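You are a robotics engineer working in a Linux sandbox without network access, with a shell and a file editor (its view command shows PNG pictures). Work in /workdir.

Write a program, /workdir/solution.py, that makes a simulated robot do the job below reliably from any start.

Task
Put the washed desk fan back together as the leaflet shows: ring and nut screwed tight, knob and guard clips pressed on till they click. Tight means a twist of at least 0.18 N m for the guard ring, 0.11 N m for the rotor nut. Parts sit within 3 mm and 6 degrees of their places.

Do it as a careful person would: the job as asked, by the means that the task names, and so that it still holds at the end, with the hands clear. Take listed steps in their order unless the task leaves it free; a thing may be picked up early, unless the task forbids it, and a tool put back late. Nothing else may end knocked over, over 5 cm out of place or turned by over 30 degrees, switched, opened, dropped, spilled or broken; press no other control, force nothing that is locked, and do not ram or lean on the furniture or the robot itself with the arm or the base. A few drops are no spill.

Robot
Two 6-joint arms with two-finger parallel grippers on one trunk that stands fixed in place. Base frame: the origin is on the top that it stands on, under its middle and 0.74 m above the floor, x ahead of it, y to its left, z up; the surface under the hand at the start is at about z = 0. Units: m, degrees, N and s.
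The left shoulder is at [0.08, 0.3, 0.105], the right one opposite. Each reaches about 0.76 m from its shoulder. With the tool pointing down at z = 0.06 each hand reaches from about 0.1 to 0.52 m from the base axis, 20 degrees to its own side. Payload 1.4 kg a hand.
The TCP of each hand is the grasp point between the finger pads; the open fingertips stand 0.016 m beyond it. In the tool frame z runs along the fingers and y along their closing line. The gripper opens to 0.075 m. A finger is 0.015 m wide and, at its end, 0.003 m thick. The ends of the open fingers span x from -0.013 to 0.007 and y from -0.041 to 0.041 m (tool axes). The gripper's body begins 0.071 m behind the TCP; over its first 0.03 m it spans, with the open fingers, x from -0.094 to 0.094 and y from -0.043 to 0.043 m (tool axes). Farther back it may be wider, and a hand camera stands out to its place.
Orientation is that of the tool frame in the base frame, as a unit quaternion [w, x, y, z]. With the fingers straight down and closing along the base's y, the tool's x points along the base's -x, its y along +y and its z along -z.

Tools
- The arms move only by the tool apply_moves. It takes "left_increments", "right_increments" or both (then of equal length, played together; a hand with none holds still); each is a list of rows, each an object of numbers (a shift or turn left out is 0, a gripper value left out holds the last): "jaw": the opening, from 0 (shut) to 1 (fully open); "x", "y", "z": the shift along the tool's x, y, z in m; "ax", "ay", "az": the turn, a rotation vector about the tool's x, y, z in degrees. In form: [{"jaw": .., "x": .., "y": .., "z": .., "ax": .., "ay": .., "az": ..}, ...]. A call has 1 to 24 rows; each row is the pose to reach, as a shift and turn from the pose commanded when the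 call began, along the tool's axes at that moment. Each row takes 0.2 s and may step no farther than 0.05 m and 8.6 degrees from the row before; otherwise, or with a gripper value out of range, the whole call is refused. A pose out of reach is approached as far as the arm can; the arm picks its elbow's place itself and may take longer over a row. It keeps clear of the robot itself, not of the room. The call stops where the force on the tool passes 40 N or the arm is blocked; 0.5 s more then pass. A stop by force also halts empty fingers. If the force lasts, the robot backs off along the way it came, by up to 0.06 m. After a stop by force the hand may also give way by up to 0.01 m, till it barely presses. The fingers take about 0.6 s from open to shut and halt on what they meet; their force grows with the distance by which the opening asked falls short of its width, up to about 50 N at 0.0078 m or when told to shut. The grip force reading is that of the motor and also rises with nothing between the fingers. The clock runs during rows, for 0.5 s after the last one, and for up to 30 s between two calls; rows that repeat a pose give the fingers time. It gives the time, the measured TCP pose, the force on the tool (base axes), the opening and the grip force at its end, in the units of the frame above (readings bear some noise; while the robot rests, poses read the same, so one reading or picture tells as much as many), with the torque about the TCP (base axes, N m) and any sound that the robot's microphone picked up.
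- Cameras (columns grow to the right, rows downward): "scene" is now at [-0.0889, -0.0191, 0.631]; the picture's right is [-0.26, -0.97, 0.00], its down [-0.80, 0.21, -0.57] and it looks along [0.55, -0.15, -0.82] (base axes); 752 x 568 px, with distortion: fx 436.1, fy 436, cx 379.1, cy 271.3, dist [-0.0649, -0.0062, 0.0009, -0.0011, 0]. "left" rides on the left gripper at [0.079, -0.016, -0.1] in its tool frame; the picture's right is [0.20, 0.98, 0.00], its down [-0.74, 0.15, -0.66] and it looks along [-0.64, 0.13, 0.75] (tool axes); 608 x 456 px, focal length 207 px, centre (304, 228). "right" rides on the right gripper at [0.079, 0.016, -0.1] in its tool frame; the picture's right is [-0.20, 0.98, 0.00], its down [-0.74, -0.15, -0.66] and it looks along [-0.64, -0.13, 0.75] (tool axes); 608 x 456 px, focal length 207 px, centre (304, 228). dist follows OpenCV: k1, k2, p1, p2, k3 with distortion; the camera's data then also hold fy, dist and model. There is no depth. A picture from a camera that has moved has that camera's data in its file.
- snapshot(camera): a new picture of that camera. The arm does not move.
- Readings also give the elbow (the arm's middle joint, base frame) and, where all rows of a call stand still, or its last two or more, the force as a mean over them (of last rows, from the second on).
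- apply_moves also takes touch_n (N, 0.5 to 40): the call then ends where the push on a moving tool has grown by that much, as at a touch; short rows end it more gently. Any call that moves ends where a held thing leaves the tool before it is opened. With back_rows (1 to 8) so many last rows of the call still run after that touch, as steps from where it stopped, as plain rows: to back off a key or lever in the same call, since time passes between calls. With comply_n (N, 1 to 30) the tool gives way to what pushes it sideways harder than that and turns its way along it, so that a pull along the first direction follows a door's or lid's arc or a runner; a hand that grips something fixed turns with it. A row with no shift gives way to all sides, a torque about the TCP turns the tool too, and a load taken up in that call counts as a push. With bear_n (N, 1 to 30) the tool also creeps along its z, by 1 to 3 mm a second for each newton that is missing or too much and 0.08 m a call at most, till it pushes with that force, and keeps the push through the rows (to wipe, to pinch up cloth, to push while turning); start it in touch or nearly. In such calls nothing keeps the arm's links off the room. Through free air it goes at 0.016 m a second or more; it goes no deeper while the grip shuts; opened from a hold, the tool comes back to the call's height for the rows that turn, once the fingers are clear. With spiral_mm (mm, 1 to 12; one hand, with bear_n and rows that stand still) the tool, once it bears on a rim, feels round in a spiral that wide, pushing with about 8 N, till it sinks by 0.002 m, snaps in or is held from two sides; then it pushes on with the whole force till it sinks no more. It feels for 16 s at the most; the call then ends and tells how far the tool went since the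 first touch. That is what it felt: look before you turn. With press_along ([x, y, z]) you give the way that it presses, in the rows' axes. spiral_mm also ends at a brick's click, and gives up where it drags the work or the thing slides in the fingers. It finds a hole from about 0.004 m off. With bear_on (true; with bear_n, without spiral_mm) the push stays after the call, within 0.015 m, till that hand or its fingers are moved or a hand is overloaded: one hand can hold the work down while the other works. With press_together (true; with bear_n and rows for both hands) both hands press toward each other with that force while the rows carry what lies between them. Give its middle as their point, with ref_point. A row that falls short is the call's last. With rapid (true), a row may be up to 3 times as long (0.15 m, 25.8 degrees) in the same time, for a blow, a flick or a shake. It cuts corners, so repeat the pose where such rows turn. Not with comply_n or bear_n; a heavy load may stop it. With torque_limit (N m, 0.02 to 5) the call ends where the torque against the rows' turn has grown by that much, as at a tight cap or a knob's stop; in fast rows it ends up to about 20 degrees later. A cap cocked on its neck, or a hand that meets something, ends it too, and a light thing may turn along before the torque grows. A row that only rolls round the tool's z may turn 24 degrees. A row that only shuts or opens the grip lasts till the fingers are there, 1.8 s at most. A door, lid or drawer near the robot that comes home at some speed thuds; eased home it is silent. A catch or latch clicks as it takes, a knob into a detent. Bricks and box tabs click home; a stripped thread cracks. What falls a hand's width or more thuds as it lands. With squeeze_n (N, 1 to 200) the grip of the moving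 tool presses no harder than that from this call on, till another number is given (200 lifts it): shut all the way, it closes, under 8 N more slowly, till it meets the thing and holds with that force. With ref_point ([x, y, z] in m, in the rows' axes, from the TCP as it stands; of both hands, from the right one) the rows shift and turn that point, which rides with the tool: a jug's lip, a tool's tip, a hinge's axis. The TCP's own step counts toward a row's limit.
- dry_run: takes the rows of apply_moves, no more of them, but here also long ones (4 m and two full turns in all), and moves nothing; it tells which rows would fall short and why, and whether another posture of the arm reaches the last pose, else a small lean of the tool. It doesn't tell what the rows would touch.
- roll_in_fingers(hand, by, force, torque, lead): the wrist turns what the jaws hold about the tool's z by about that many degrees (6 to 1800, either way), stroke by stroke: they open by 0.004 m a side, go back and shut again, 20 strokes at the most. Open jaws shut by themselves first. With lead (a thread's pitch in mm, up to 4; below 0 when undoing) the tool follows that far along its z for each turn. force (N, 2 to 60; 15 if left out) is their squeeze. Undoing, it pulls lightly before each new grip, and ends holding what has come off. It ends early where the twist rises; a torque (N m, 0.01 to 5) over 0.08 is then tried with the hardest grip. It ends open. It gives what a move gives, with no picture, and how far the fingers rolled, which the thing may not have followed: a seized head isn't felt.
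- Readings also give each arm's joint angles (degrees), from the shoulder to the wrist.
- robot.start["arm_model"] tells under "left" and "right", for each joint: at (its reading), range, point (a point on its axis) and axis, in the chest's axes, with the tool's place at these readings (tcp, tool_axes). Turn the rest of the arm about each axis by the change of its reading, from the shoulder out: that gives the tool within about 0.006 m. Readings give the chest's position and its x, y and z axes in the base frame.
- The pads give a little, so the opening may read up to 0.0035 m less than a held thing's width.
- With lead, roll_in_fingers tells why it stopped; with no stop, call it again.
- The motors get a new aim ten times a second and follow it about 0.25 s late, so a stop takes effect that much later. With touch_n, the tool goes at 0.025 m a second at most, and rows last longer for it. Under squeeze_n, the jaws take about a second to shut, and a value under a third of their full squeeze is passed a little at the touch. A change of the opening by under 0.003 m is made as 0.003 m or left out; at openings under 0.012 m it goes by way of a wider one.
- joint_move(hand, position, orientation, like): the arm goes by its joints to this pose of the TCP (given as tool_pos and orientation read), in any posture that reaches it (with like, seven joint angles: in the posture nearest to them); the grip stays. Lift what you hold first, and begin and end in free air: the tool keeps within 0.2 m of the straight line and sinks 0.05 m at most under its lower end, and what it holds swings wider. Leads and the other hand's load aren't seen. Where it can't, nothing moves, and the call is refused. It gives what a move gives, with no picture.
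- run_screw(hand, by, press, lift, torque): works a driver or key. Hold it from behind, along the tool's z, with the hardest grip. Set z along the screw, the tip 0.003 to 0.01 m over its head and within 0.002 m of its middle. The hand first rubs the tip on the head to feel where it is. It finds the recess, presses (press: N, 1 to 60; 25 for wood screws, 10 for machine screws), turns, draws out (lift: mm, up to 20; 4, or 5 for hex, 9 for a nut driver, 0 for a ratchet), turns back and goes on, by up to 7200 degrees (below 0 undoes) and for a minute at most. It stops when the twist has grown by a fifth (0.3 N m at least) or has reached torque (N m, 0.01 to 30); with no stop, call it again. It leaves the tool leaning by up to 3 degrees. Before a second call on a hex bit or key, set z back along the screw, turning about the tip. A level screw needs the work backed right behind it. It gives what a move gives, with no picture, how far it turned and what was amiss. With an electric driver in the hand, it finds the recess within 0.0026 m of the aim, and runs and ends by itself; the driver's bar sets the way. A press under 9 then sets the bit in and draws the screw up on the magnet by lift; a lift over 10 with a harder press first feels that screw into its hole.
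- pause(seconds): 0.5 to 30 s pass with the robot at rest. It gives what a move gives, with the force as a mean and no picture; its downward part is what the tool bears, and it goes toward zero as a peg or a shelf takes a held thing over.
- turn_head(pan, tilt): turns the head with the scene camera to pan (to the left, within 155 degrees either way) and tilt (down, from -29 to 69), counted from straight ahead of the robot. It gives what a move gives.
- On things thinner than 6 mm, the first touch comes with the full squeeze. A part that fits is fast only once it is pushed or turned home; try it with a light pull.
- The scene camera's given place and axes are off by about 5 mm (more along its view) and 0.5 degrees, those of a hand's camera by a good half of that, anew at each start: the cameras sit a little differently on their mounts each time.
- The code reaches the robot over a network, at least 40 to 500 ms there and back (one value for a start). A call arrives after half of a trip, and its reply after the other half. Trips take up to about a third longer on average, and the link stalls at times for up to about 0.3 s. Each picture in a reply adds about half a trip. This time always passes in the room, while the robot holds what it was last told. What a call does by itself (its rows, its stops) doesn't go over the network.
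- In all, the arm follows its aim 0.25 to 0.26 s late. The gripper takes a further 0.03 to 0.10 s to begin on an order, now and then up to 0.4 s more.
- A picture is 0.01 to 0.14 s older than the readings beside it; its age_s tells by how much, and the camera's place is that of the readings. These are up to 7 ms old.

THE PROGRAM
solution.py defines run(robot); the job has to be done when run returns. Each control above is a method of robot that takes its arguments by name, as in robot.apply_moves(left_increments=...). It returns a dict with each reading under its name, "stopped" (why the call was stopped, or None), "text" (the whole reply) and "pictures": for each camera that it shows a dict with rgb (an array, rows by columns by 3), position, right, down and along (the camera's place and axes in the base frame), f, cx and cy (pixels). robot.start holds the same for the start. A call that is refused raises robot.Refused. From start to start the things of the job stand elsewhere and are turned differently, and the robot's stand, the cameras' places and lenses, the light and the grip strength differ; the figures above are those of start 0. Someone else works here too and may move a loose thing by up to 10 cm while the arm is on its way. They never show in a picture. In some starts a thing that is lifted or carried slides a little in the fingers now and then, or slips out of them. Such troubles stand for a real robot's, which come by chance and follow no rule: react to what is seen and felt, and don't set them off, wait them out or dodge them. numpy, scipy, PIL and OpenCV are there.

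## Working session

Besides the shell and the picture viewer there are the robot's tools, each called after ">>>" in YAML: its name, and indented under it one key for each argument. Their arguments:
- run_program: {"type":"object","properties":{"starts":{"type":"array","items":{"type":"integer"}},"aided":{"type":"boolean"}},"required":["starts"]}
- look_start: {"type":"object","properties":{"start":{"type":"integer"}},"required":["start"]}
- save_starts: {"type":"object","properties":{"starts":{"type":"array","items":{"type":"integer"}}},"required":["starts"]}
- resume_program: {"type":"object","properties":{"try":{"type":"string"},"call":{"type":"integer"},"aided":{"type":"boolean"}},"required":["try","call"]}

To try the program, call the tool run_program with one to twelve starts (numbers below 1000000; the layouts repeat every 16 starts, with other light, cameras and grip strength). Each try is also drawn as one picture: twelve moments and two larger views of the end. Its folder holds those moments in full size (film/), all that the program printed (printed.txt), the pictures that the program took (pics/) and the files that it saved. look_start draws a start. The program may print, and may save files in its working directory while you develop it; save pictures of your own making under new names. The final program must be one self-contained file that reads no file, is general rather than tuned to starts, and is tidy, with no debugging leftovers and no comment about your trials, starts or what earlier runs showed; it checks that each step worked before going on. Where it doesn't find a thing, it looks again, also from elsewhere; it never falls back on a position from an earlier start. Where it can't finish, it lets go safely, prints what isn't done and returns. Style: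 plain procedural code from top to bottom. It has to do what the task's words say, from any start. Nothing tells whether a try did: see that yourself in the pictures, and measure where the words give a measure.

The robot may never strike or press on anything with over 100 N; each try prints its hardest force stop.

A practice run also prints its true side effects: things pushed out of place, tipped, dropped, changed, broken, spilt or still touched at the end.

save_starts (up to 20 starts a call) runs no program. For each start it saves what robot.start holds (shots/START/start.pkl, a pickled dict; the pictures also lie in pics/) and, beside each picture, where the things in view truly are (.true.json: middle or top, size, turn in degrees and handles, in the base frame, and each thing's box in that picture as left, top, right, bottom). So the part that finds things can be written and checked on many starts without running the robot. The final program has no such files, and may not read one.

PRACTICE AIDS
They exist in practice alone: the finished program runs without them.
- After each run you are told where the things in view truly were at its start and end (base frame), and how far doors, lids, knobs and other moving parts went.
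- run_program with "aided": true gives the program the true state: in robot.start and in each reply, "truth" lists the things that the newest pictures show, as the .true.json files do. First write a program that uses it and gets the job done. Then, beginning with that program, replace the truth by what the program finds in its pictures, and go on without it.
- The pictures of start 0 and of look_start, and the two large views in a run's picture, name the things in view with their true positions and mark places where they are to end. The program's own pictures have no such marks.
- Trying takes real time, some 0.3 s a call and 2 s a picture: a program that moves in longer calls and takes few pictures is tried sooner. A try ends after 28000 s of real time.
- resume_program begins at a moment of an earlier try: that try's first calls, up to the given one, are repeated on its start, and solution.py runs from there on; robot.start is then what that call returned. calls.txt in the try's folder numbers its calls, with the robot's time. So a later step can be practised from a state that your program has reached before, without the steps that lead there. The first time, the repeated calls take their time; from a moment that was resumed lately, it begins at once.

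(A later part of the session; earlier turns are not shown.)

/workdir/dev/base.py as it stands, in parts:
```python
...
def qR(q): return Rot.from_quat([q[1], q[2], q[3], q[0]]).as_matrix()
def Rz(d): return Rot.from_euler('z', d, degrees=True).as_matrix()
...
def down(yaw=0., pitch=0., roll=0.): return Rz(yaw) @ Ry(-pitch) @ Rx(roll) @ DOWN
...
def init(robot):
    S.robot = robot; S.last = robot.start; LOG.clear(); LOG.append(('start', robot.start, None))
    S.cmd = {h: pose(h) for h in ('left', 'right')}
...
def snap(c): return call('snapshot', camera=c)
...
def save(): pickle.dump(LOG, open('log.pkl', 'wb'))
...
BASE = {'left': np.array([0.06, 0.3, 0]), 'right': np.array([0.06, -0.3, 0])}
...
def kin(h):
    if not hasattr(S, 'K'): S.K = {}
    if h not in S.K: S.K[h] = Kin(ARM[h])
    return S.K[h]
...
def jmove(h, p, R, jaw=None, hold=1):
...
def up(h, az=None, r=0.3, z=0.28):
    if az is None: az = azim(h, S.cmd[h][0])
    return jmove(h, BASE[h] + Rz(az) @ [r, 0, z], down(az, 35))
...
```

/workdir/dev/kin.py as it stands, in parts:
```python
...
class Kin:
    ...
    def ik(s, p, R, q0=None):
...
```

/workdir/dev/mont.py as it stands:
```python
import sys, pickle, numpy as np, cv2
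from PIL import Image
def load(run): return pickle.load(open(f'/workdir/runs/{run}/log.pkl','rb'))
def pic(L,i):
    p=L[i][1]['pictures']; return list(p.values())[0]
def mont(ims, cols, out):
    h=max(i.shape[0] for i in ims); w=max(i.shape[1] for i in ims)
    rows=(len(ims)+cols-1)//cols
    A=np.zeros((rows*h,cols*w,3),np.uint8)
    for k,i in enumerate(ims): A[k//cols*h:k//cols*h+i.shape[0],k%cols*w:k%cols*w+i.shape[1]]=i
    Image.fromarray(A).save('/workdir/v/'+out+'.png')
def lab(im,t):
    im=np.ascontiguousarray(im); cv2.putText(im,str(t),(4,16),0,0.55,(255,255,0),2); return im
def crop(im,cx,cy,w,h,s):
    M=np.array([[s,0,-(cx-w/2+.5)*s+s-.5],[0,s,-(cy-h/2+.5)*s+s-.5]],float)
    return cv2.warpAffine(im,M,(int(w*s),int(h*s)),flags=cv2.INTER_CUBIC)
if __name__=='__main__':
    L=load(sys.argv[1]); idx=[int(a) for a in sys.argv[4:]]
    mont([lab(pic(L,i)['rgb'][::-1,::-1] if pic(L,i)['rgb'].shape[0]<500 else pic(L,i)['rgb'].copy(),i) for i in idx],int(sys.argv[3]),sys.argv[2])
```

View /workdir/v/a.png

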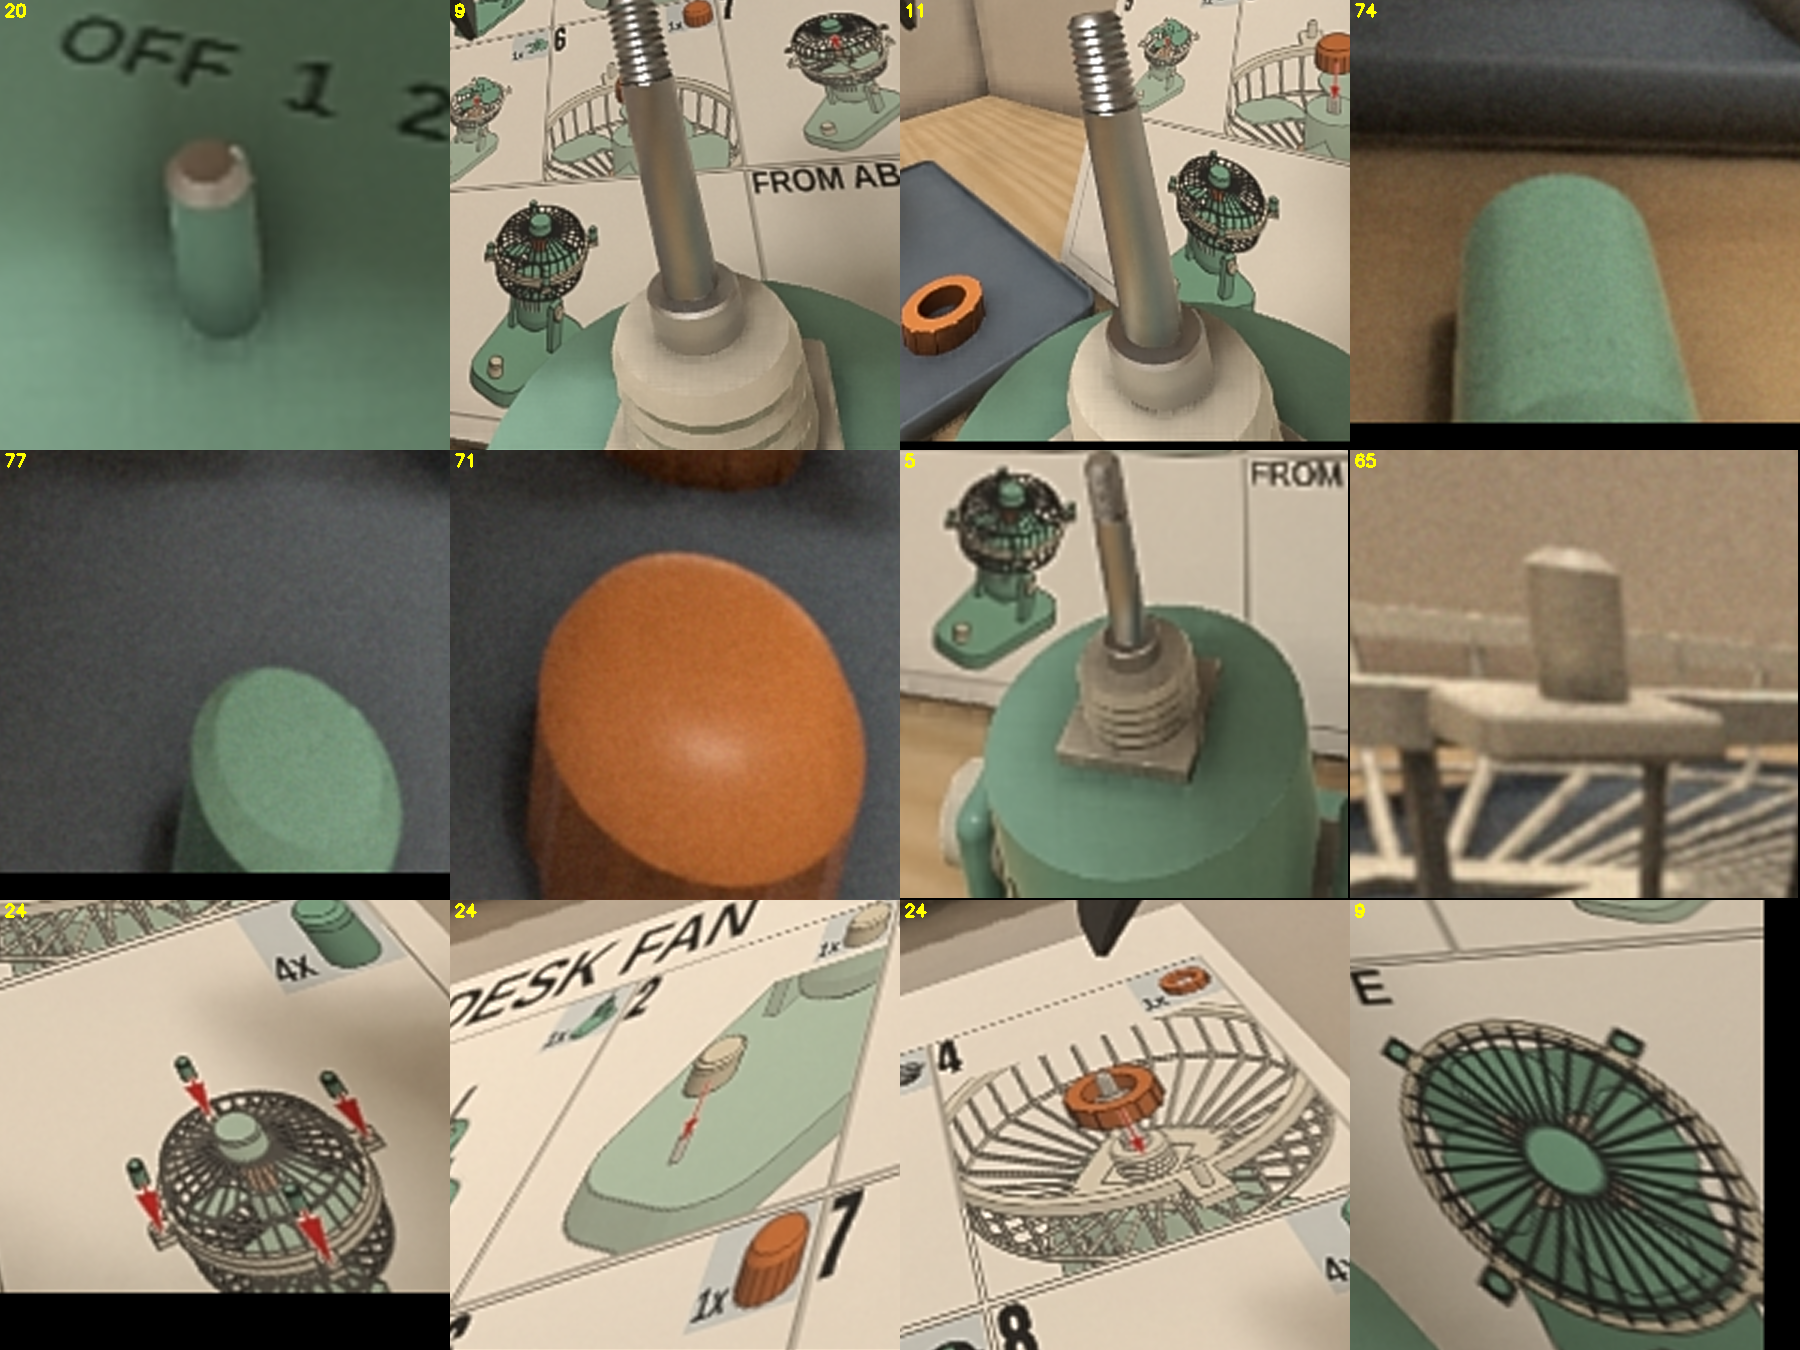

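```bash
cd /workdir; ls . dev runs v; python3 - <<'EOF'
import sys; sys.path.insert(0,'dev')
from mont import *
from base import *
np.set_printoptions(precision=4,suppress=True,linewidth=170)
L=load('004_start3')
last=None
for i,(n,r,kw) in enumerate(L):
    if 'left_tool_pos' in r: last=r
    if n=='snapshot' and kw['camera']!='scene':
        h=kw['camera']; p=r['pictures'][h]
        R=qR(last[h+'_orientation']); t=np.array(last[h+'_tool_pos'])
        Rc=np.array([p['right'],p['down'],p['along']]).T
        if i in (5,7,27,37,59): print(i,h,R.T@(p['position']-t),(R.T@Rc).T.ravel(),p['age_s'],last[h+'_ft_force'])
print(L[5][1]['truth'][:2])
print(L[5][1].keys(), L[4][1]['text'])
EOF
cat runs/004_start3/calls.txt | head -20; ls runs/004_start3/pics | head
```

```text
.:
dev
pics
runs
shots
solution.py
start0
v

dev:
__pycache__
base.py
kin.py
mont.py

runs:
002_start3
003_start3
004_start3

v:
a.png
b.png
grip.png
leaf0.png
sc0.png
sc1.png
sc2.png
sc3.png
5 right [ 0.0786  0.0165 -0.1008] [-0.2023  0.9794 -0.0001 -0.7386 -0.1527 -0.6566 -0.6431 -0.1327  0.7542] 0.102 [-2.9, -1.1, -1.1]
7 right [ 0.0786  0.0168 -0.1008] [-0.203   0.9792 -0.0018 -0.7376 -0.154  -0.6573 -0.6441 -0.1322  0.7536] 0.112 [-1.2, -0.8, 0.5]
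27 right [ 0.0788  0.0165 -0.101 ] [-0.2024  0.9793 -0.     -0.739  -0.1528 -0.6561 -0.6425 -0.1329  0.7546] 0.094 [2.3, 0.3, 2.2]
37 left [ 0.0786 -0.0168 -0.0999] [ 0.2034  0.9791 -0.0011 -0.737   0.1524 -0.6585 -0.6445  0.1347  0.7527] 0.116 [-5.1, 4.0, -5.5]
59 left [ 0.0791 -0.0165 -0.1003] [ 0.2031  0.9792  0.0009 -0.7395  0.1541 -0.6552 -0.6417  0.1323  0.7554] 0.129 [0.2, -0.6, 1.3]
[{'name': 'desk fan body', 'centre': [0.422, -0.052, 0.084], 'size': [0.141, 0.208, 0.168], 'yaw': -90.0, 'tilt': 0, 'foot_top_z': [0.0, 0.168]}, {'name': 'rear guard', 'centre': [0.376, 0.378, 0.036], 'size': [0.178, 0.178, 0.062], 'yaw': -179.0, 'tilt': 0, 'foot_top_z': [0.005, 0.067]}]
dict_keys(['stopped', 'text', 'taken', 'truth', 'pictures']) clock: 7.3
left_tool_pos: [0.3593, 0.2947, 0.276]
left_orientation: [0.297, 0.004, 0.955, -0.003]
left_ft_force: [0.4, 0.6, 1.6]
left_wrist_torque: [0.01, 0.03, 0.03]
left_finger_gap: 0.075
left_grip_force: 0.0
left_joint angles: [1.0, -7.8, 0.0, 79.9, 73.3, 90.1, 0.5]
left_elbow: [0.0441, 0.3, 0.3672]
right_tool_pos: [0.4278, -0.088, 0.2311]
right_orientation: [0.323, -0.26, 0.905, 0.092]
right_ft_force: [-2.9, -1.1, -1.1]
right_wrist_torque: [-0.02, 0.05, -0.01]
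right_finger_gap: 0.075
right_grip_force: 0.1
right_joint angles: [29.6, 10.3, 0.0, 74.9, 55.5, 88.5, -2.0]
right_elbow: [0.1191, -0.2672, 0.365]
right joints allow a turn about the tool's z of: [120.0, -120.0]
chest position: [-0.0001, -0.0, 0.1049]
chest axes: [[1.0, 0.0, 0.0], [0.0, 1.0, 0.0], [0.0, 0.0, 1.0]]
head pan, tilt: [-0.1, 51.8]
1 1.8 s apply_moves
2 3.8 s apply_moves
3 5.7 s apply_moves
4 7.3 s apply_moves
5 7.4 s snapshot
6 9.1 s apply_moves
7 9.2 s snapshot
8 10.5 s apply_moves
9 10.6 s snapshot
10 12.7 s apply_moves
11 12.8 s snapshot
12 16.1 s apply_moves
13 16.2 s snapshot
14 18.7 s apply_moves
15 18.8 s snapshot
16 22.3 s apply_moves
17 24.7 s apply_moves
18 24.8 s snapshot
19 26.3 s apply_moves
20 26.4 s snapshot
000_left.json
000_left.png
000_right.json
000_right.png
000_scene.json
000_scene.png
006_right.json
006_right.png
008_right.json
008_right.png
```

```bash
cd /workdir && cat > solution.py <<'EOF'
import sys
sys.path.insert(0, '/workdir/dev')
from base import *
def run(robot):
    init(robot)
    rng = np.random.default_rng(1)
    for h in ('left','right'): up(h)
    for h, sg in (('right', 1), ('left', -1)):
        n = 0
        while n < 26:
            az = sg * rng.uniform(-15, 45); r = rng.uniform(0.25, 0.5); z = rng.uniform(0.25, 0.32)
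            p = BASE[h] + Rz(az) @ [r, 0, z]
            R = down(az * 0.5 + rng.uniform(-45, 45), rng.uniform(25, 55), rng.uniform(-8, 8))
            q, m = kin(h).ik(p, R)
            if m < 4 or p[0] > 0.5: continue
            jmove(h, p, R, hold=2); snap(h); n += 1
        up(h, 0, r=0.15)
        for k in range(10):
            az = sg * rng.uniform(20, 70); r = rng.uniform(0.18, 0.26); z = rng.uniform(0.07, 0.15)
            p = BASE[h] + Rz(az) @ [r, 0, z]
            R = down(rng.uniform(-25, 25) + 15 * sg, rng.uniform(5, 35), rng.uniform(-8, 8))
            q, m = kin(h).ik(p, R)
            if m < 4: continue
            jmove(h, p, R, hold=2); snap(h)
        up(h, r=0.2)
        up(h, -sg * 20)
    snap('scene')
    save()
EOF
```

```text
(no output)
```

>>> run_program:
  starts: [3,19,35]
  aided: true

```text
start 3: the program ran to its end; ended at 193 s after 153 calls; force stops 0; side effects: none; picture: runs/005_start3/film.png
truly, at the start (base frame, m): desk fan body middle [0.422, -0.052, 0.084], turned -90.0 degrees; rear guard middle [0.376, 0.378, 0.036], turned -179.0 degrees; fan rotor middle [0.304, -0.279, 0.02], turned -55.0 degrees; front guard middle [0.447, -0.432, 0.029], turned -90.0 degrees; speed knob middle [0.245, 0.217, 0.013], turned -8.0 degrees; guard ring middle [0.475, 0.165, 0.011], turned -90.0 degrees; rotor nut middle [0.407, 0.185, 0.015], turned -52.0 degrees; guard clip middle [0.202, 0.264, 0.007], turned 85.0 degrees; guard clip middle [0.329, 0.165, 0.013], turned 155.0 degrees; guard clip middle [0.464, -0.311, 0.013], turned 121.0 degrees; guard clip middle [0.327, -0.431, 0.013], turned -129.0 degrees; left fan tray middle [0.385, 0.275, 0.006], turned -90.0 degrees; right fan tray middle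 [0.385, -0.365, 0.006], turned -90.0 degrees; daisy t-shirt middle [0.332, 0.587, 0.044], its own corners (two of the hem, then the upper outer ends) [[0.34, 0.493, 0.003], [0.314, 0.597, 0.002], [0.461, 0.506, 0.012], [0.273, 0.518, 0.001]], the middle of its top edge [0.364, 0.697, 0.005], 12% lying open; desk fan leaflet middle [0.647, -0.045, 0.133], turned -90.0 degrees
truly, at the end (base frame, m): desk fan body middle [0.422, -0.052, 0.084], turned -90.0 degrees; rear guard middle [0.376, 0.378, 0.036], turned -179.0 degrees; fan rotor middle [0.304, -0.279, 0.02], turned -55.0 degrees; front guard middle [0.447, -0.432, 0.029], turned -90.0 degrees; speed knob middle [0.245, 0.217, 0.013], turned -8.0 degrees; guard ring middle [0.475, 0.165, 0.011], turned -90.0 degrees; rotor nut middle [0.407, 0.185, 0.015], turned -52.0 degrees; guard clip middle [0.202, 0.264, 0.007], turned 85.0 degrees; guard clip middle [0.329, 0.165, 0.013], turned 155.0 degrees; guard clip middle [0.464, -0.311, 0.013], turned 121.0 degrees; guard clip middle [0.327, -0.431, 0.013], turned -129.0 degrees; right fan tray middle [0.385, -0.365, 0.006], turned -90.0 degrees; daisy t-shirt middle [0.332, 0.587, 0.044], its own corners (two of the hem, then the upper outer ends) [[0.34, 0.493, 0.003], [0.314, 0.597, 0.002], [0.461, 0.506, 0.012], [0.273, 0.518, 0.001]], the middle of its top edge [0.364, 0.697, 0.005], 12% lying open; left fan tray middle [0.385, 0.275, 0.006], turned -90.0 degrees

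start 19: the program ran to its end; ended at 223 s after 153 calls; force stops 0; side effects: none; picture: runs/005_start19/film.png
truly, at the start (base frame, m): desk fan body middle [0.422, -0.052, 0.084], turned -90.0 degrees; rear guard middle [0.376, 0.378, 0.036], turned -179.0 degrees; fan rotor middle [0.304, -0.279, 0.02], turned -55.0 degrees; front guard middle [0.447, -0.432, 0.029], turned -90.0 degrees; speed knob middle [0.245, 0.217, 0.013], turned -8.0 degrees; guard ring middle [0.475, 0.165, 0.011], turned -90.0 degrees; rotor nut middle [0.407, 0.185, 0.015], turned -52.0 degrees; guard clip middle [0.202, 0.264, 0.007], turned 85.0 degrees; guard clip middle [0.329, 0.165, 0.013], turned 155.0 degrees; guard clip middle [0.464, -0.311, 0.013], turned 121.0 degrees; guard clip middle [0.327, -0.431, 0.013], turned -129.0 degrees; left fan tray middle [0.385, 0.275, 0.006], turned -90.0 degrees; right fan tray middle [0.385, -0.365, 0.006], turned -90.0 degrees; daisy t-shirt middle [0.332, 0.587, 0.044], its own corners (two of the hem, then the upper outer ends) [[0.34, 0.493, 0.003], [0.314, 0.597, 0.002], [0.461, 0.506, 0.012], [0.273, 0.518, 0.001]], the middle of its top edge [0.364, 0.697, 0.005], 12% lying open; desk fan leaflet middle [0.647, -0.045, 0.133], turned -90.0 degrees
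truly, at the end (base frame, m): desk fan body middle [0.422, -0.052, 0.084], turned -90.0 degrees; rear guard middle [0.376, 0.378, 0.036], turned -179.0 degrees; fan rotor middle [0.304, -0.279, 0.02], turned -55.0 degrees; front guard middle [0.447, -0.432, 0.029], turned -90.0 degrees; speed knob middle [0.245, 0.217, 0.013], turned -8.0 degrees; guard ring middle [0.475, 0.165, 0.011], turned -90.0 degrees; rotor nut middle [0.407, 0.185, 0.015], turned -52.0 degrees; guard clip middle [0.202, 0.264, 0.007], turned 85.0 degrees; guard clip middle [0.329, 0.165, 0.013], turned 155.0 degrees; guard clip middle [0.464, -0.311, 0.013], turned 121.0 degrees; guard clip middle [0.327, -0.431, 0.013], turned -129.0 degrees; right fan tray middle [0.385, -0.365, 0.006], turned -90.0 degrees; daisy t-shirt middle [0.332, 0.587, 0.044], its own corners (two of the hem, then the upper outer ends) [[0.34, 0.493, 0.003], [0.314, 0.597, 0.002], [0.461, 0.506, 0.012], [0.273, 0.518, 0.001]], the middle of its top edge [0.364, 0.697, 0.005], 12% lying open; left fan tray middle [0.385, 0.275, 0.006], turned -90.0 degrees

start 35: the program ran to its end; ended at 204 s after 153 calls; force stops 0; side effects: none; picture: runs/005_start35/film.png
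truly, at the start (base frame, m): desk fan body middle [0.422, -0.052, 0.084], turned -90.0 degrees; rear guard middle [0.376, 0.378, 0.036], turned -179.0 degrees; fan rotor middle [0.304, -0.279, 0.02], turned -55.0 degrees; front guard middle [0.447, -0.432, 0.029], turned -90.0 degrees; speed knob middle [0.245, 0.217, 0.013], turned -8.0 degrees; guard ring middle [0.475, 0.165, 0.011], turned -90.0 degrees; rotor nut middle [0.407, 0.185, 0.015], turned -52.0 degrees; guard clip middle [0.202, 0.264, 0.007], turned 85.0 degrees; guard clip middle [0.329, 0.165, 0.013], turned 155.0 degrees; guard clip middle [0.464, -0.311, 0.013], turned 121.0 degrees; guard clip middle [0.327, -0.431, 0.013], turned -129.0 degrees; left fan tray middle [0.385, 0.275, 0.006], turned -90.0 degrees; right fan tray middle [0.385, -0.365, 0.006], turned -90.0 degrees; daisy t-shirt middle [0.332, 0.587, 0.044], its own corners (two of the hem, then the upper outer ends) [[0.34, 0.493, 0.003], [0.314, 0.597, 0.002], [0.461, 0.506, 0.012], [0.273, 0.518, 0.001]], the middle of its top edge [0.364, 0.697, 0.005], 12% lying open; desk fan leaflet middle [0.647, -0.045, 0.133], turned -90.0 degrees
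truly, at the end (base frame, m): desk fan body middle [0.422, -0.052, 0.084], turned -90.0 degrees; rear guard middle [0.376, 0.378, 0.036], turned -179.0 degrees; fan rotor middle [0.304, -0.279, 0.02], turned -55.0 degrees; front guard middle [0.447, -0.432, 0.029], turned -90.0 degrees; speed knob middle [0.342, 0.22, 0.013], turned 1.0 degrees; guard ring middle [0.475, 0.165, 0.011], turned -90.0 degrees; rotor nut middle [0.407, 0.185, 0.015], turned -52.0 degrees; guard clip middle [0.202, 0.264, 0.007], turned 85.0 degrees; guard clip middle [0.329, 0.165, 0.013], turned 155.0 degrees; guard clip middle [0.464, -0.311, 0.013], turned 121.0 degrees; guard clip middle [0.327, -0.431, 0.013], turned -129.0 degrees; right fan tray middle [0.385, -0.365, 0.006], turned -90.0 degrees; daisy t-shirt middle [0.332, 0.587, 0.044], its own corners (two of the hem, then the upper outer ends) [[0.34, 0.493, 0.003], [0.314, 0.597, 0.002], [0.461, 0.506, 0.012], [0.273, 0.518, 0.001]], the middle of its top edge [0.364, 0.697, 0.005], 12% lying open; left fan tray middle [0.385, 0.275, 0.006], turned -90.0 degrees
```

```bash
cd /workdir && cat > dev/sfm.py <<'EOF'
import sys; sys.path.insert(0,'/workdir/dev')
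from mont import *
from base import *
import scipy.sparse as sp, scipy.sparse.linalg as spl
np.set_printoptions(precision=4,suppress=True,linewidth=170)
def camR(p):
    u,_,vt=np.linalg.svd(np.array([p['right'],p['down'],p['along']]).T); return u@vt
def Kof(p): return np.array([[p['f'],0,p['cx']],[0,p.get('fy',p['f']),p['cy']],[0,0,1.]])
def gather(runs):
    V=[]
    for run in runs:
        L=load(run); last=None
        for i,(n,r,kw) in enumerate(L):
            if 'left_tool_pos' in r: last=r
            if n=='snapshot':
                h=kw['camera']; p=r['pictures'][h]
                V.append(dict(run=run,i=i,h=h,p=p,st=last,R=camR(p),t=np.array(p['position'])))
    return V
def feats(v):
    p=v['p']; g=cv2.cvtColor(p['rgb'],cv2.COLOR_RGB2GRAY); K=Kof(p)
    if 'dist' in p: g=cv2.undistort(g,K,np.array(p['dist']))
    m=(cv2.GaussianBlur(g,(0,0),2)>0).astype(np.uint8)
    if v['h']!='scene':
        m[185:,125:490]&=0; 
    Rv=np.array([[0,-1,0],[-math.sin(.25),0,-math.cos(.25)],[math.cos(.25),0,-math.sin(.25)]]).T
    f=330 if v['h']!='scene' else 500
    Kv=np.array([[f,0,700],[0,f,450 if v['h']!='scene' else 100],[0,0,1.]])
    H=Kv@Rv.T@v['R']@np.linalg.inv(K)
    G=cv2.warpPerspective(g,H,(1400,1000),flags=cv2.INTER_CUBIC)
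    if v['h']!='scene':
        m=np.ones_like(g); m[185:,:]=cv2.erode((cv2.GaussianBlur(g,(0,0),3)>62).astype(np.uint8),np.ones((15,15)))[185:]; m[300:,130:480]=0
    M=cv2.erode(cv2.warpPerspective(m,H,(1400,1000)),np.ones((9,9)))
    kp,d=cv2.SIFT_create(2500,contrastThreshold=0.025,enable_precise_upscale=True).detectAndCompute(G,M)
    x=np.array([[*k.pt,1] for k in kp])@np.linalg.inv(H).T
    ok=x[:,2]>0; x=x/x[:,2:]
    v['x']=(x@np.linalg.inv(K).T)[ok,:2]; v['d']=d[ok]; v['f']=p['f']
if __name__=='__main__':
    V=gather(['005_start3','005_start19','005_start35'])
    for s in (3,):
        p=pickle.load(open(f'/workdir/shots/{s}/start.pkl','rb'))['pictures']['scene']
        V.append(dict(run=s,i=0,h='scene',p=p,R=camR(p),t=np.array(p['position'])))
    for v in V: feats(v)
    print([len(v['x']) for v in V])
    bf=cv2.BFMatcher(); M={}
    for a,va in enumerate(V):
        ds=np.array([np.linalg.norm(va['t']-vb['t'])+0.15*np.linalg.norm(va['R'][:,2]-vb['R'][:,2]) for vb in V]); o=np.argsort(ds)
        for b in list(o[1:7])+list(o[7:120:12]):
            k=(min(a,b),max(a,b))
            if k in M: continue
            A,B=V[k[0]],V[k[1]]
            mm=[(m.queryIdx,m.trainIdx) for m,n in bf.knnMatch(A['d'],B['d'],k=2) if m.distance<0.72*n.distance]
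            M[k]=None
            if len(mm)<15: continue
            mm=np.array(mm); E,inl=cv2.findEssentialMat(A['x'][mm[:,0]],B['x'][mm[:,1]],np.eye(3),cv2.RANSAC,0.999,1.0/207)
            if inl is not None and inl.sum()>=15: M[k]=mm[inl.ravel()>0]
    for v in V: del v['d']; v['p']={k:x for k,x in v['p'].items() if k!='rgb'}
    pickle.dump((V,M),open('/workdir/v/match.pkl','wb'))
    print(sum(m is not None for m in M.values()),len(M))
EOF
time python3 dev/sfm.py
```

```text
[1790, 1443, 1333, 1739, 1903, 1808, 1780, 1925, 1768, 1408, 1767, 1577, 1390, 1289, 1935, 2027, 1811, 1635, 1840, 2007, 1734, 2021, 1862, 1757, 1854, 1355, 645, 1057, 340, 693, 349, 1030, 1649, 645, 694, 1470, 1848, 1666, 1628, 1783, 1911, 1394, 1408, 1899, 1937, 1897, 1702, 2082, 1755, 1393, 1699, 1382, 1596, 1460, 1734, 1883, 1898, 1698, 1299, 1672, 1637, 1585, 677, 745, 1201, 1196, 915, 894, 1115, 1009, 870, 754, 2212, 1749, 1458, 1409, 1769, 1919, 1842, 1844, 1896, 1853, 1460, 1680, 1474, 1381, 1345, 1951, 2048, 1786, 1655, 1775, 2019, 1764, 2004, 1839, 1790, 1802, 1404, 685, 1214, 644, 810, 596, 1351, 1706, 706, 749, 1494, 1556, 1198, 1359, 1664, 1608, 1439, 1454, 1367, 1788, 1699, 1222, 1805, 1476, 1609, 1537, 1620, 1561, 1276, 1444, 1587, 1495, 1763, 1640, 1380, 1551, 1557, 1060, 1198, 1524, 1650, 1765, 1154, 1739, 1349, 1591, 1419, 2483, 1787, 1389, 1248, 1670, 1869, 1742, 1798, 1848, 1867, 1457, 1779, 1542, 1378, 1296, 1893, 2024, 1835, 1590, 1804, 1946, 1732, 1977, 1889, 1768, 1735, 1302, 686, 1232, 500, 840, 478, 987, 1678, 645, 657, 1497, 1651, 1410, 1338, 1633, 1863, 1444, 1437, 1757, 1773, 1832, 1483, 1944, 1659, 1603, 1533, 1732, 1487, 1392, 1657, 1758, 1753, 1784, 1673, 1524, 1599, 1604, 873, 1011, 1478, 1571, 1554, 1117, 1528, 1231, 1428, 1197, 2436, 2231]
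2253 2877
real	2m20.097s
user	3m0.177s
sys	0m16.004s
```

```bash
cd /workdir && cat > dev/ba.py <<'EOF'
from sfm import *
V,M=pickle.load(open('/workdir/v/match.pkl','rb'))
off=np.cumsum([0]+[len(v['x']) for v in V])
I=np.concatenate([m[:,0]+off[k[0]] for k,m in M.items() if m is not None]); Jx=np.concatenate([m[:,1]+off[k[1]] for k,m in M.items() if m is not None])
from scipy.sparse.csgraph import connected_components
n,labl=connected_components(sp.coo_matrix((np.ones(len(I)),(I,Jx)),shape=(off[-1],off[-1])),directed=False)
cam=np.repeat(np.arange(len(V)),np.diff(off)); X2=np.vstack([v['x'] for v in V])
cnt=np.bincount(labl); uniq=np.bincount(np.unique(np.c_[labl,cam],axis=0)[:,0])
good=(cnt>=5)&(uniq>=0.9*cnt); sel=good[labl]
pt=np.unique(labl[sel],return_inverse=True)[1]; cam=cam[sel]; x=X2[sel]
R0=np.array([v['R'] for v in V]); T0=np.array([v['t'] for v in V]); F=np.array([v['f'] for v in V]); sc=np.array([v['h']=='scene' for v in V])
R=R0.copy(); T=T0.copy(); NP=pt.max()+1; NC=len(V)
d=np.einsum('nij,nj->ni',R[cam],np.c_[x,np.ones(len(x))]); d/=np.linalg.norm(d,axis=1)[:,None]
Pm=np.eye(3)-d[:,:,None]*d[:,None,:]; A=np.zeros((NP,3,3)); b=np.zeros((NP,3)); np.add.at(A,pt,Pm); np.add.at(b,pt,np.einsum('nij,nj->ni',Pm,T[cam]))
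X=np.linalg.solve(A+1e-9*np.eye(3),b[...,None])[...,0]
print(NP,len(x))
def skew(v):
    z=np.zeros(len(v)); return np.stack([z,-v[:,2],v[:,1],v[:,2],z,-v[:,0],-v[:,1],v[:,0],z],1).reshape(-1,3,3)
for it in range(30):
    D=X[pt]-T[cam]; c=np.einsum('nji,nj->ni',R[cam],D); z=np.maximum(c[:,2],0.02)
    r=(x-c[:,:2]/z[:,None])*F[cam,None]; e=np.linalg.norm(r,axis=1)
    s=max(0.4,15*0.7**it); w=(c[:,2]>0.04)/(1+(e/s)**2)*(e<max(3,20*s))/0.4**2
    Jp=np.zeros((len(x),2,3)); Jp[:,0,0]=Jp[:,1,1]=1/z; Jp[:,:,2]=-c[:,:2]/z[:,None]**2; Jp*=F[cam,None,None]
    JX=Jp@R[cam].transpose(0,2,1); Jc=np.concatenate([-JX,JX@skew(D)],2)
    Hp=np.zeros((NP,3,3)); np.add.at(Hp,pt,w[:,None,None]*JX.transpose(0,2,1)@JX); Hp+=np.eye(3)*100
    gp=np.zeros((NP,3)); np.add.at(gp,pt,np.einsum('n,nji,nj->ni',w,JX,r))
    Hc=np.zeros((NC,6,6)); np.add.at(Hc,cam,w[:,None,None]*Jc.transpose(0,2,1)@Jc); gc=np.zeros((NC,6)); np.add.at(gc,cam,np.einsum('n,nji,nj->ni',w,Jc,r))
    sig=np.where(sc[:,None],[.005]*3+[.009]*3,[.02]*3+[.2]*3); Hc+=np.eye(6)/sig[:,None]**2
    gc-=np.c_[T-T0,Rot.from_matrix(R@R0.transpose(0,2,1)).as_rotvec()]/sig**2
    Wb=w[:,None,None]*Jc.transpose(0,2,1)@JX
    W=sp.coo_matrix((Wb.ravel(),((cam[:,None,None]*6+np.arange(6)[:,None]+0*np.arange(3)).ravel(),(pt[:,None,None]*3+np.arange(3)+0*np.arange(6)[:,None]).ravel())),shape=(NC*6,NP*3)).tocsr()
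    Hi=sp.bsr_matrix((np.linalg.inv(Hp),np.arange(NP),np.arange(NP+1))).tocsr(); WH=W@Hi
    Sm=sp.block_diag(Hc).toarray()-(WH@W.T).toarray()
    dc=np.linalg.solve(Sm,gc.ravel()-WH@gp.ravel()); dp=(Hi@(gp.ravel()-W.T@dc)).reshape(-1,3); dc=dc.reshape(-1,6)
    X+=dp; T+=dc[:,:3]; R=Rot.from_rotvec(dc[:,3:]).as_matrix()@R
    if it%5==4: print(it,np.median(e),(e<1).mean(),np.abs(dc).max())
nin=np.bincount(cam,e<1,NC)
for k,v in enumerate(V): v['Rt']=R[k]; v['Tt']=T[k]; v['nin']=nin[k]
pin=np.bincount(pt,e<1,NP)
pickle.dump((V,X,pin),open('/workdir/v/ba.pkl','wb'))
EOF
cd dev; time python3 ba.py; python3 - <<'EOF'
from sfm import *
V,X,pin=pickle.load(open('/workdir/v/ba.pkl','rb'))
np.set_printoptions(precision=1)
for v in V[:73:3]+[v for v in V if v['h']=='scene']:
    h=v['h']
    if h=='scene': print(h,v['nin'],(v['Tt']-v['t'])*1e3,Rot.from_matrix(v['Rt']@v['R'].T).as_rotvec(degrees=True)); continue
    dR=v['Rt']@v['R'].T; tcp=v['Tt']+dR@(v['st'][h+'_tool_pos']-v['t'])
    print(h,v['nin'],np.array(v['st'][h+'_joint angles'])[J],(tcp-v['st'][h+'_tool_pos'])*1e3,Rot.from_matrix(dR).as_rotvec(degrees=True))
EOF
```

```text
6461 85577
4 0.16280288559473216 0.948853079682625 0.049979180765650666
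9 0.15100145737505868 0.957336667562546 0.0039937775315842736
14 0.14426277242075805 0.9561213877560559 0.001462544582773349
19 0.1440764739966849 0.9559928485457542 0.00029462683565762744
24 0.14402577287656468 0.95595779239749 0.00014780474266963886
29 0.14393441517284591 0.9559928485457542 6.392600426349658e-05
right 602.0 [-2.3 -7.3 75.4 72.1 94.2 14. ] [ 1.1 -6.5  5. ] [ 0.9 -2.8 -4.7]
right 620.0 [21.2 -5.7 73.  72.  92.9  7.9] [-0.5 -3.6  4.5] [ 1.8 -2.1 -5. ]
right 790.0 [-14.2   7.8  69.2  62.3  70.5 -22.3] [-0.9 -8.   1.9] [ 0.9 -0.8 -4.6]
right 500.0 [39.9 20.9 43.8 72.9 80.1 -3.5] [-4.2 -0.7  1.6] [ 1.5 -0.4 -4.9]
right 296.0 [ 39.5  10.6  60.7  81.5  80.1 -12. ] [-3.1 -2.2  0.6] [ 0.4 -1.4 -5. ]
right 802.0 [ 12.1 -11.3  99.7  38.8 100.4   5.5] [-1.1 -3.6  5. ] [ 2.7 -2.6 -4.2]
right 653.0 [ -4.9 -18.2  91.6  58.4  95.    6. ] [-0.3 -7.1  5.3] [ 1.6 -3.  -4.6]
right 675.0 [-20.2 -12.1  88.5  68.6  72.6 -14.7] [ -1.3 -10.4   2.3] [ 0.2 -1.  -4.8]
right 667.0 [  2.8 -18.1  85.5  69.   89.   -8.8] [-1.5 -7.9  4.6] [ 1.6 -2.3 -4.8]
right 57.0 [ 31.9 -21.1 128.7  54.5  96.5  -1.6] [-0.9 -4.7 -0.4] [ 0.5 -3.4 -4.7]
right 61.0 [ 45.6 -11.9 124.7  56.8  91.4  53.3] [ 3.7  0.9 -5. ] [ 0.1 -3.7 -4.6]
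right 54.0 [ 69.3 -15.1 113.6  76.3 105.4  75.3] [ 3.4  1.8 -4.2] [ 2.3 -4.1 -4. ]
left 370.0 [-2.5 -9.6 82.4 68.3 90.8  0.5] [-2.2 -2.2 -6.6] [-0.4  2.4 -0.1]
left 728.0 [-4.8  8.9 61.8 76.  87.8  5.9] [-1.5 -2.  -5.7] [-0.5  2.4 -0.1]
left 372.0 [ -2.    5.1  58.5  82.6  60.2 -29.7] [ 1.4 -0.3 -5.1] [-0.2  2.2  0.2]
left 572.0 [14.9 10.4 66.3 52.8 96.   8.8] [ 0.6  0.7 -8.2] [0.7 2.5 0.1]
left 538.0 [28.4 15.8 50.9 69.  91.  -4.1] [ 2.3  1.2 -6.1] [ 1.4  1.9 -0. ]
left 282.0 [  6.3   3.   70.5  62.7 118.9  30.9] [-2.9 -0.9 -7. ] [-0.   2.8  0.2]
left 430.0 [ 44.2  24.1  42.7  78.  110.   19.3] [ 3.4  3.2 -4.5] [ 2.   1.6 -0.1]
left 328.0 [ 26.6  -7.9  92.7  45.5  74.2 -15.9] [ 4.3  2.6 -8.8] [1.3 1.8 0.4]
left 651.0 [27.7  3.3 65.  70.1 88.6  0.9] [ 2.4  2.9 -5.6] [1.3 1.9 0.1]
left 65.0 [ 26.1 -23.3 120.6  69.7  92.1  32.3] [ 0.6  0.9 -4.5] [ 1.   1.7 -0.2]
left 37.0 [ 21.5  -6.7 107.3  73.9  86.2   3.3] [ 1.1 -0.7 -0.8] [ 0.9  1.8 -0. ]
left 52.0 [ 41.4 -23.7 135.2  46.3 109.7  25. ] [ 2.6  3.9 -4.4] [ 1.5  1.7 -0. ]
scene 184.0 [-0.9 -6.1  4.6] [-0.5 -0.   0.2]
scene 184.0 [-0.9 -6.1  4.6] [-0.5 -0.   0.2]
scene 165.0 [-2.6 -7.7  5.7] [-0.5 -0.   0.2]
scene 356.0 [  1.1 -10.3  -0.4] [-0.8 -0.1 -0.3]
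scene 177.0 [-0.7 -5.5  4.6] [-0.5 -0.   0.2]
real	0m18.688s
user	0m18.631s
sys	0m0.248s
```

```bash
cd /workdir/dev && cat > errfit.py <<'EOF'
from sfm import *
from scipy.optimize import least_squares
V,X,pin=pickle.load(open('/workdir/v/ba.pkl','rb'))
V=[v for v in V if v['h']!='scene' and v['nin']>120]
Ls={r:load(r) for r in set(v['run'] for v in V)}
keys=sorted(set((v['run'],v['h']) for v in V))
def grav(k,q):
    p,R,P,A=k.fk(q,True)
    ms=[(1.2,(P[1]+P[2])/2,1),(0.9,(P[2]+P[3])/2,2),(0.45,P[4],3),(0.4,P[5],4),(0.6,p+R@[-0.035,0,-0.095],5)]
    return np.array([sum(m*A[j]@np.cross(c-P[j],[0,0,-9.8]) for m,c,l in ms if l>=j) for j in range(6)])
for v in V:
    h=v['h']; k=kin(h); v['q']=np.array(v['st'][h+'_joint angles'])[J]
    v['p0']=np.array(v['st'][h+'_tool_pos']); v['q'],_=k.ik(v['p0'],qR(v['st'][h+'_orientation']),v['q']) if 0 else (v['q'],0)
    _,v['R0'],v['J']=k.jac(v['q']); v['g']=grav(k,v['q'])
    L=Ls[v['run']]; prev=[r for n,r,kw in L[:v['i']-1] if 'left_tool_pos' in r][-1]
    v['dir']=np.sign(v['q']-np.array(prev[h+'_joint angles'])[J])
    v['k']=keys.index((v['run'],h))
def fit(name,feat,sig,verbose=False):
    nf=len(sig); npar=6+nf; N=7+len(keys)*npar; A=[];b=[]
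    sk=lambda v: np.array([[0,-v[2],v[1]],[v[2],0,-v[0]],[-v[1],v[0],0]])
    for v in V:
        Jc=v['J'].copy(); Jc[:3]-=sk(v['t']-v['p0'])@Jc[3:]
        a=np.zeros((6,N)); c=v['t']-[0.3,0,0.2]
        a[:3,:3]=np.eye(3); a[:3,3:6]=-sk(c); a[3:,3:6]=np.eye(3); a[:3,6]=c
        o=7+v['k']*npar
        a[:3,o:o+3]=v['R0']; a[3:,o+3:o+6]=v['R0']; a[:,o+6:o+npar]=Jc@feat(v)
        A.append(a); b.append(np.r_[v['Tt']-v['t'],Rot.from_matrix(v['Rt']@v['R'].T).as_rotvec()])
    A=np.array(A); b=np.array(b); w=np.array([1/.0004]*3+[1/.0015]*3)
    s=np.r_[[.02]*7,np.tile(np.r_[[.002]*3,[.004]*3,sig],len(keys))]
    Aw=(A*w[:,None]).reshape(-1,N); H=Aw.T@Aw+np.diag(1/s**2); x=np.linalg.solve(H,Aw.T@(b*w).ravel())
    r=b-A@x; print(name,'rms mm',r[:,:3].std(0)*1e3,'deg',np.degrees(r[:,3:].std(0)))
    if verbose:
        print('glob',x[:7]); 
        for i,k in enumerate(keys):
            y=x[7+i*npar:7+(i+1)*npar]; print(k,'cam',y[:3]*1e3,np.degrees(y[3:6]),'\n    ',np.degrees(y[6:]))
    return x,r
np.set_printoptions(precision=2)
I=np.eye(6)
x,r=fit('off',lambda v:I,[.05]*6,True)
x,r=fit('off+grav',lambda v:np.c_[I,np.diag(v['g'])],[.05]*6+[.01]*6,True)
x,r=fit('off+grav+dir',lambda v:np.c_[I,np.diag(v['g']),np.diag(v['dir'])],[.05]*6+[.01]*12,True)
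x,r=fit('off+grav+q',lambda v:np.c_[I,np.diag(v['g']),np.diag(np.radians(v['q']-[0,0,90,60,90,0]))],[.05]*6+[.01]*6+[.03]*6,False)
x,r=fit('off+grav+sign',lambda v:np.c_[I,np.diag(v['g']),np.diag(np.sign(v['g']))],[.05]*6+[.01]*12,False)
EOF
python3 errfit.py
```

```text
off rms mm [0.36 0.48 0.43] deg [0.08 0.09 0.14]
glob [ 0.   -0.01 -0.   -0.   -0.01 -0.03  0.01]
('005_start19', 'left') cam [-0.37 -0.79 -6.6 ] [-0.2   0.21  0.02] 
     [-1.83  0.16  0.48  2.17 -0.26 -0.39]
('005_start19', 'right') cam [-0.3   2.24 -4.1 ] [-0.36  0.03 -0.03] 
     [ 2.38  0.4  -0.16 -2.    2.63  5.58]
('005_start3', 'left') cam [-1.92  2.68 -3.62] [-0.12  0.26 -0.06] 
     [-1.9   0.21  0.44  2.14 -0.25 -0.43]
('005_start3', 'right') cam [ 0.18  1.28 -0.53] [-0.05 -0.    0.01] 
     [ 2.28  0.45 -0.17 -2.06  2.65  5.14]
('005_start35', 'left') cam [-5.59  1.15  0.55] [-0.05 -0.07 -0.01] 
     [-1.87  0.09  0.59  2.04 -0.2  -0.68]
('005_start35', 'right') cam [-6.64  1.01  1.6 ] [-0.01  0.2  -0.02] 
     [ 2.36  0.4  -0.13 -2.1   2.64  5.4 ]
off+grav rms mm [0.3  0.45 0.4 ] deg [0.07 0.08 0.12]
glob [ 0.   -0.01 -0.   -0.   -0.01 -0.03  0.01]
('005_start19', 'left') cam [ 0.09 -0.55 -5.52] [-0.2   0.14  0.02] 
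     [-1.78 -0.07  0.22  1.93 -0.26 -0.35  0.    0.03  0.08  0.23  0.47 -0.02]
('005_start19', 'right') cam [-0.12  2.19 -3.19] [-0.35 -0.15 -0.03] 
     [ 2.38  0.12 -0.51 -2.05  2.65  5.6   0.    0.04  0.1   0.13  1.12 -0.04]
('005_start3', 'left') cam [-1.44  2.85 -2.5 ] [-0.1   0.15 -0.07] 
     [-1.86  0.09  0.1   1.97 -0.24 -0.4   0.    0.02  0.09  0.2   0.63 -0.02]
('005_start3', 'right') cam [0.48 1.24 0.36] [-0.04 -0.14  0.01] 
     [ 2.29  0.2  -0.55 -2.14  2.67  5.16  0.    0.04  0.1   0.15  0.92 -0.07]
('005_start35', 'left') cam [-5.2   1.39  1.53] [-0.03 -0.13 -0.02] 
     [-1.82 -0.15  0.28  1.9  -0.18 -0.64  0.    0.03  0.1   0.1   0.43 -0.04]
('005_start35', 'right') cam [-6.43  0.96  2.51] [-0.    0.03 -0.01] 
     [ 2.37  0.11 -0.48 -2.17  2.66  5.42  0.    0.04  0.1   0.15  1.06 -0.11]
off+grav+dir rms mm [0.25 0.33 0.4 ] deg [0.07 0.08 0.06]
glob [ 0.   -0.01 -0.   -0.   -0.01 -0.03  0.01]
('005_start19', 'left') cam [ 0.12 -0.49 -5.72] [-0.22  0.08  0.02] 
     [-1.75  0.08  0.42  2.11 -0.27 -0.34  0.    0.03  0.03  0.05  0.44 -0.08 -0.12 -0.01  0.02 -0.04 -0.08 -0.03]
('005_start19', 'right') cam [-0.07  2.33 -2.8 ] [-0.34 -0.14 -0.03] 
     [ 2.35  0.17 -0.37 -1.95  2.6   5.6   0.    0.04  0.07  0.04  0.95 -0.01 -0.08 -0.01 -0.01 -0.05 -0.06 -0.03]
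('005_start3', 'left') cam [-1.4   2.89 -2.76] [-0.11  0.11 -0.07] 
     [-1.82  0.21  0.29  2.03 -0.24 -0.39  0.    0.02  0.04  0.1   0.7  -0.08 -0.12 -0.02  0.01 -0.02 -0.06 -0.04]
('005_start3', 'right') cam [0.57 1.36 0.75] [-0.03 -0.12  0.01] 
     [ 2.26  0.28 -0.46 -2.12  2.62  5.17  0.    0.03  0.08  0.12  0.77 -0.04 -0.08  0.01  0.   -0.03 -0.04 -0.03]
('005_start35', 'left') cam [-5.14  1.43  1.31] [-0.04 -0.17 -0.02] 
     [-1.78 -0.04  0.47  2.06 -0.17 -0.63  0.    0.04  0.05 -0.08  0.42 -0.1  -0.12 -0.02  0.01 -0.04 -0.07 -0.04]
('005_start35', 'right') cam [-6.31  1.13  2.89] [-0.    0.07 -0.02] 
     [ 2.34  0.17 -0.39 -2.16  2.61  5.42  0.    0.04  0.08  0.13  0.83 -0.08 -0.08 -0.01 -0.01 -0.03 -0.05 -0.04]
off+grav+q rms mm [0.29 0.44 0.4 ] deg [0.07 0.08 0.11]
off+grav+sign rms mm [0.29 0.46 0.39] deg [0.07 0.08 0.11]
```

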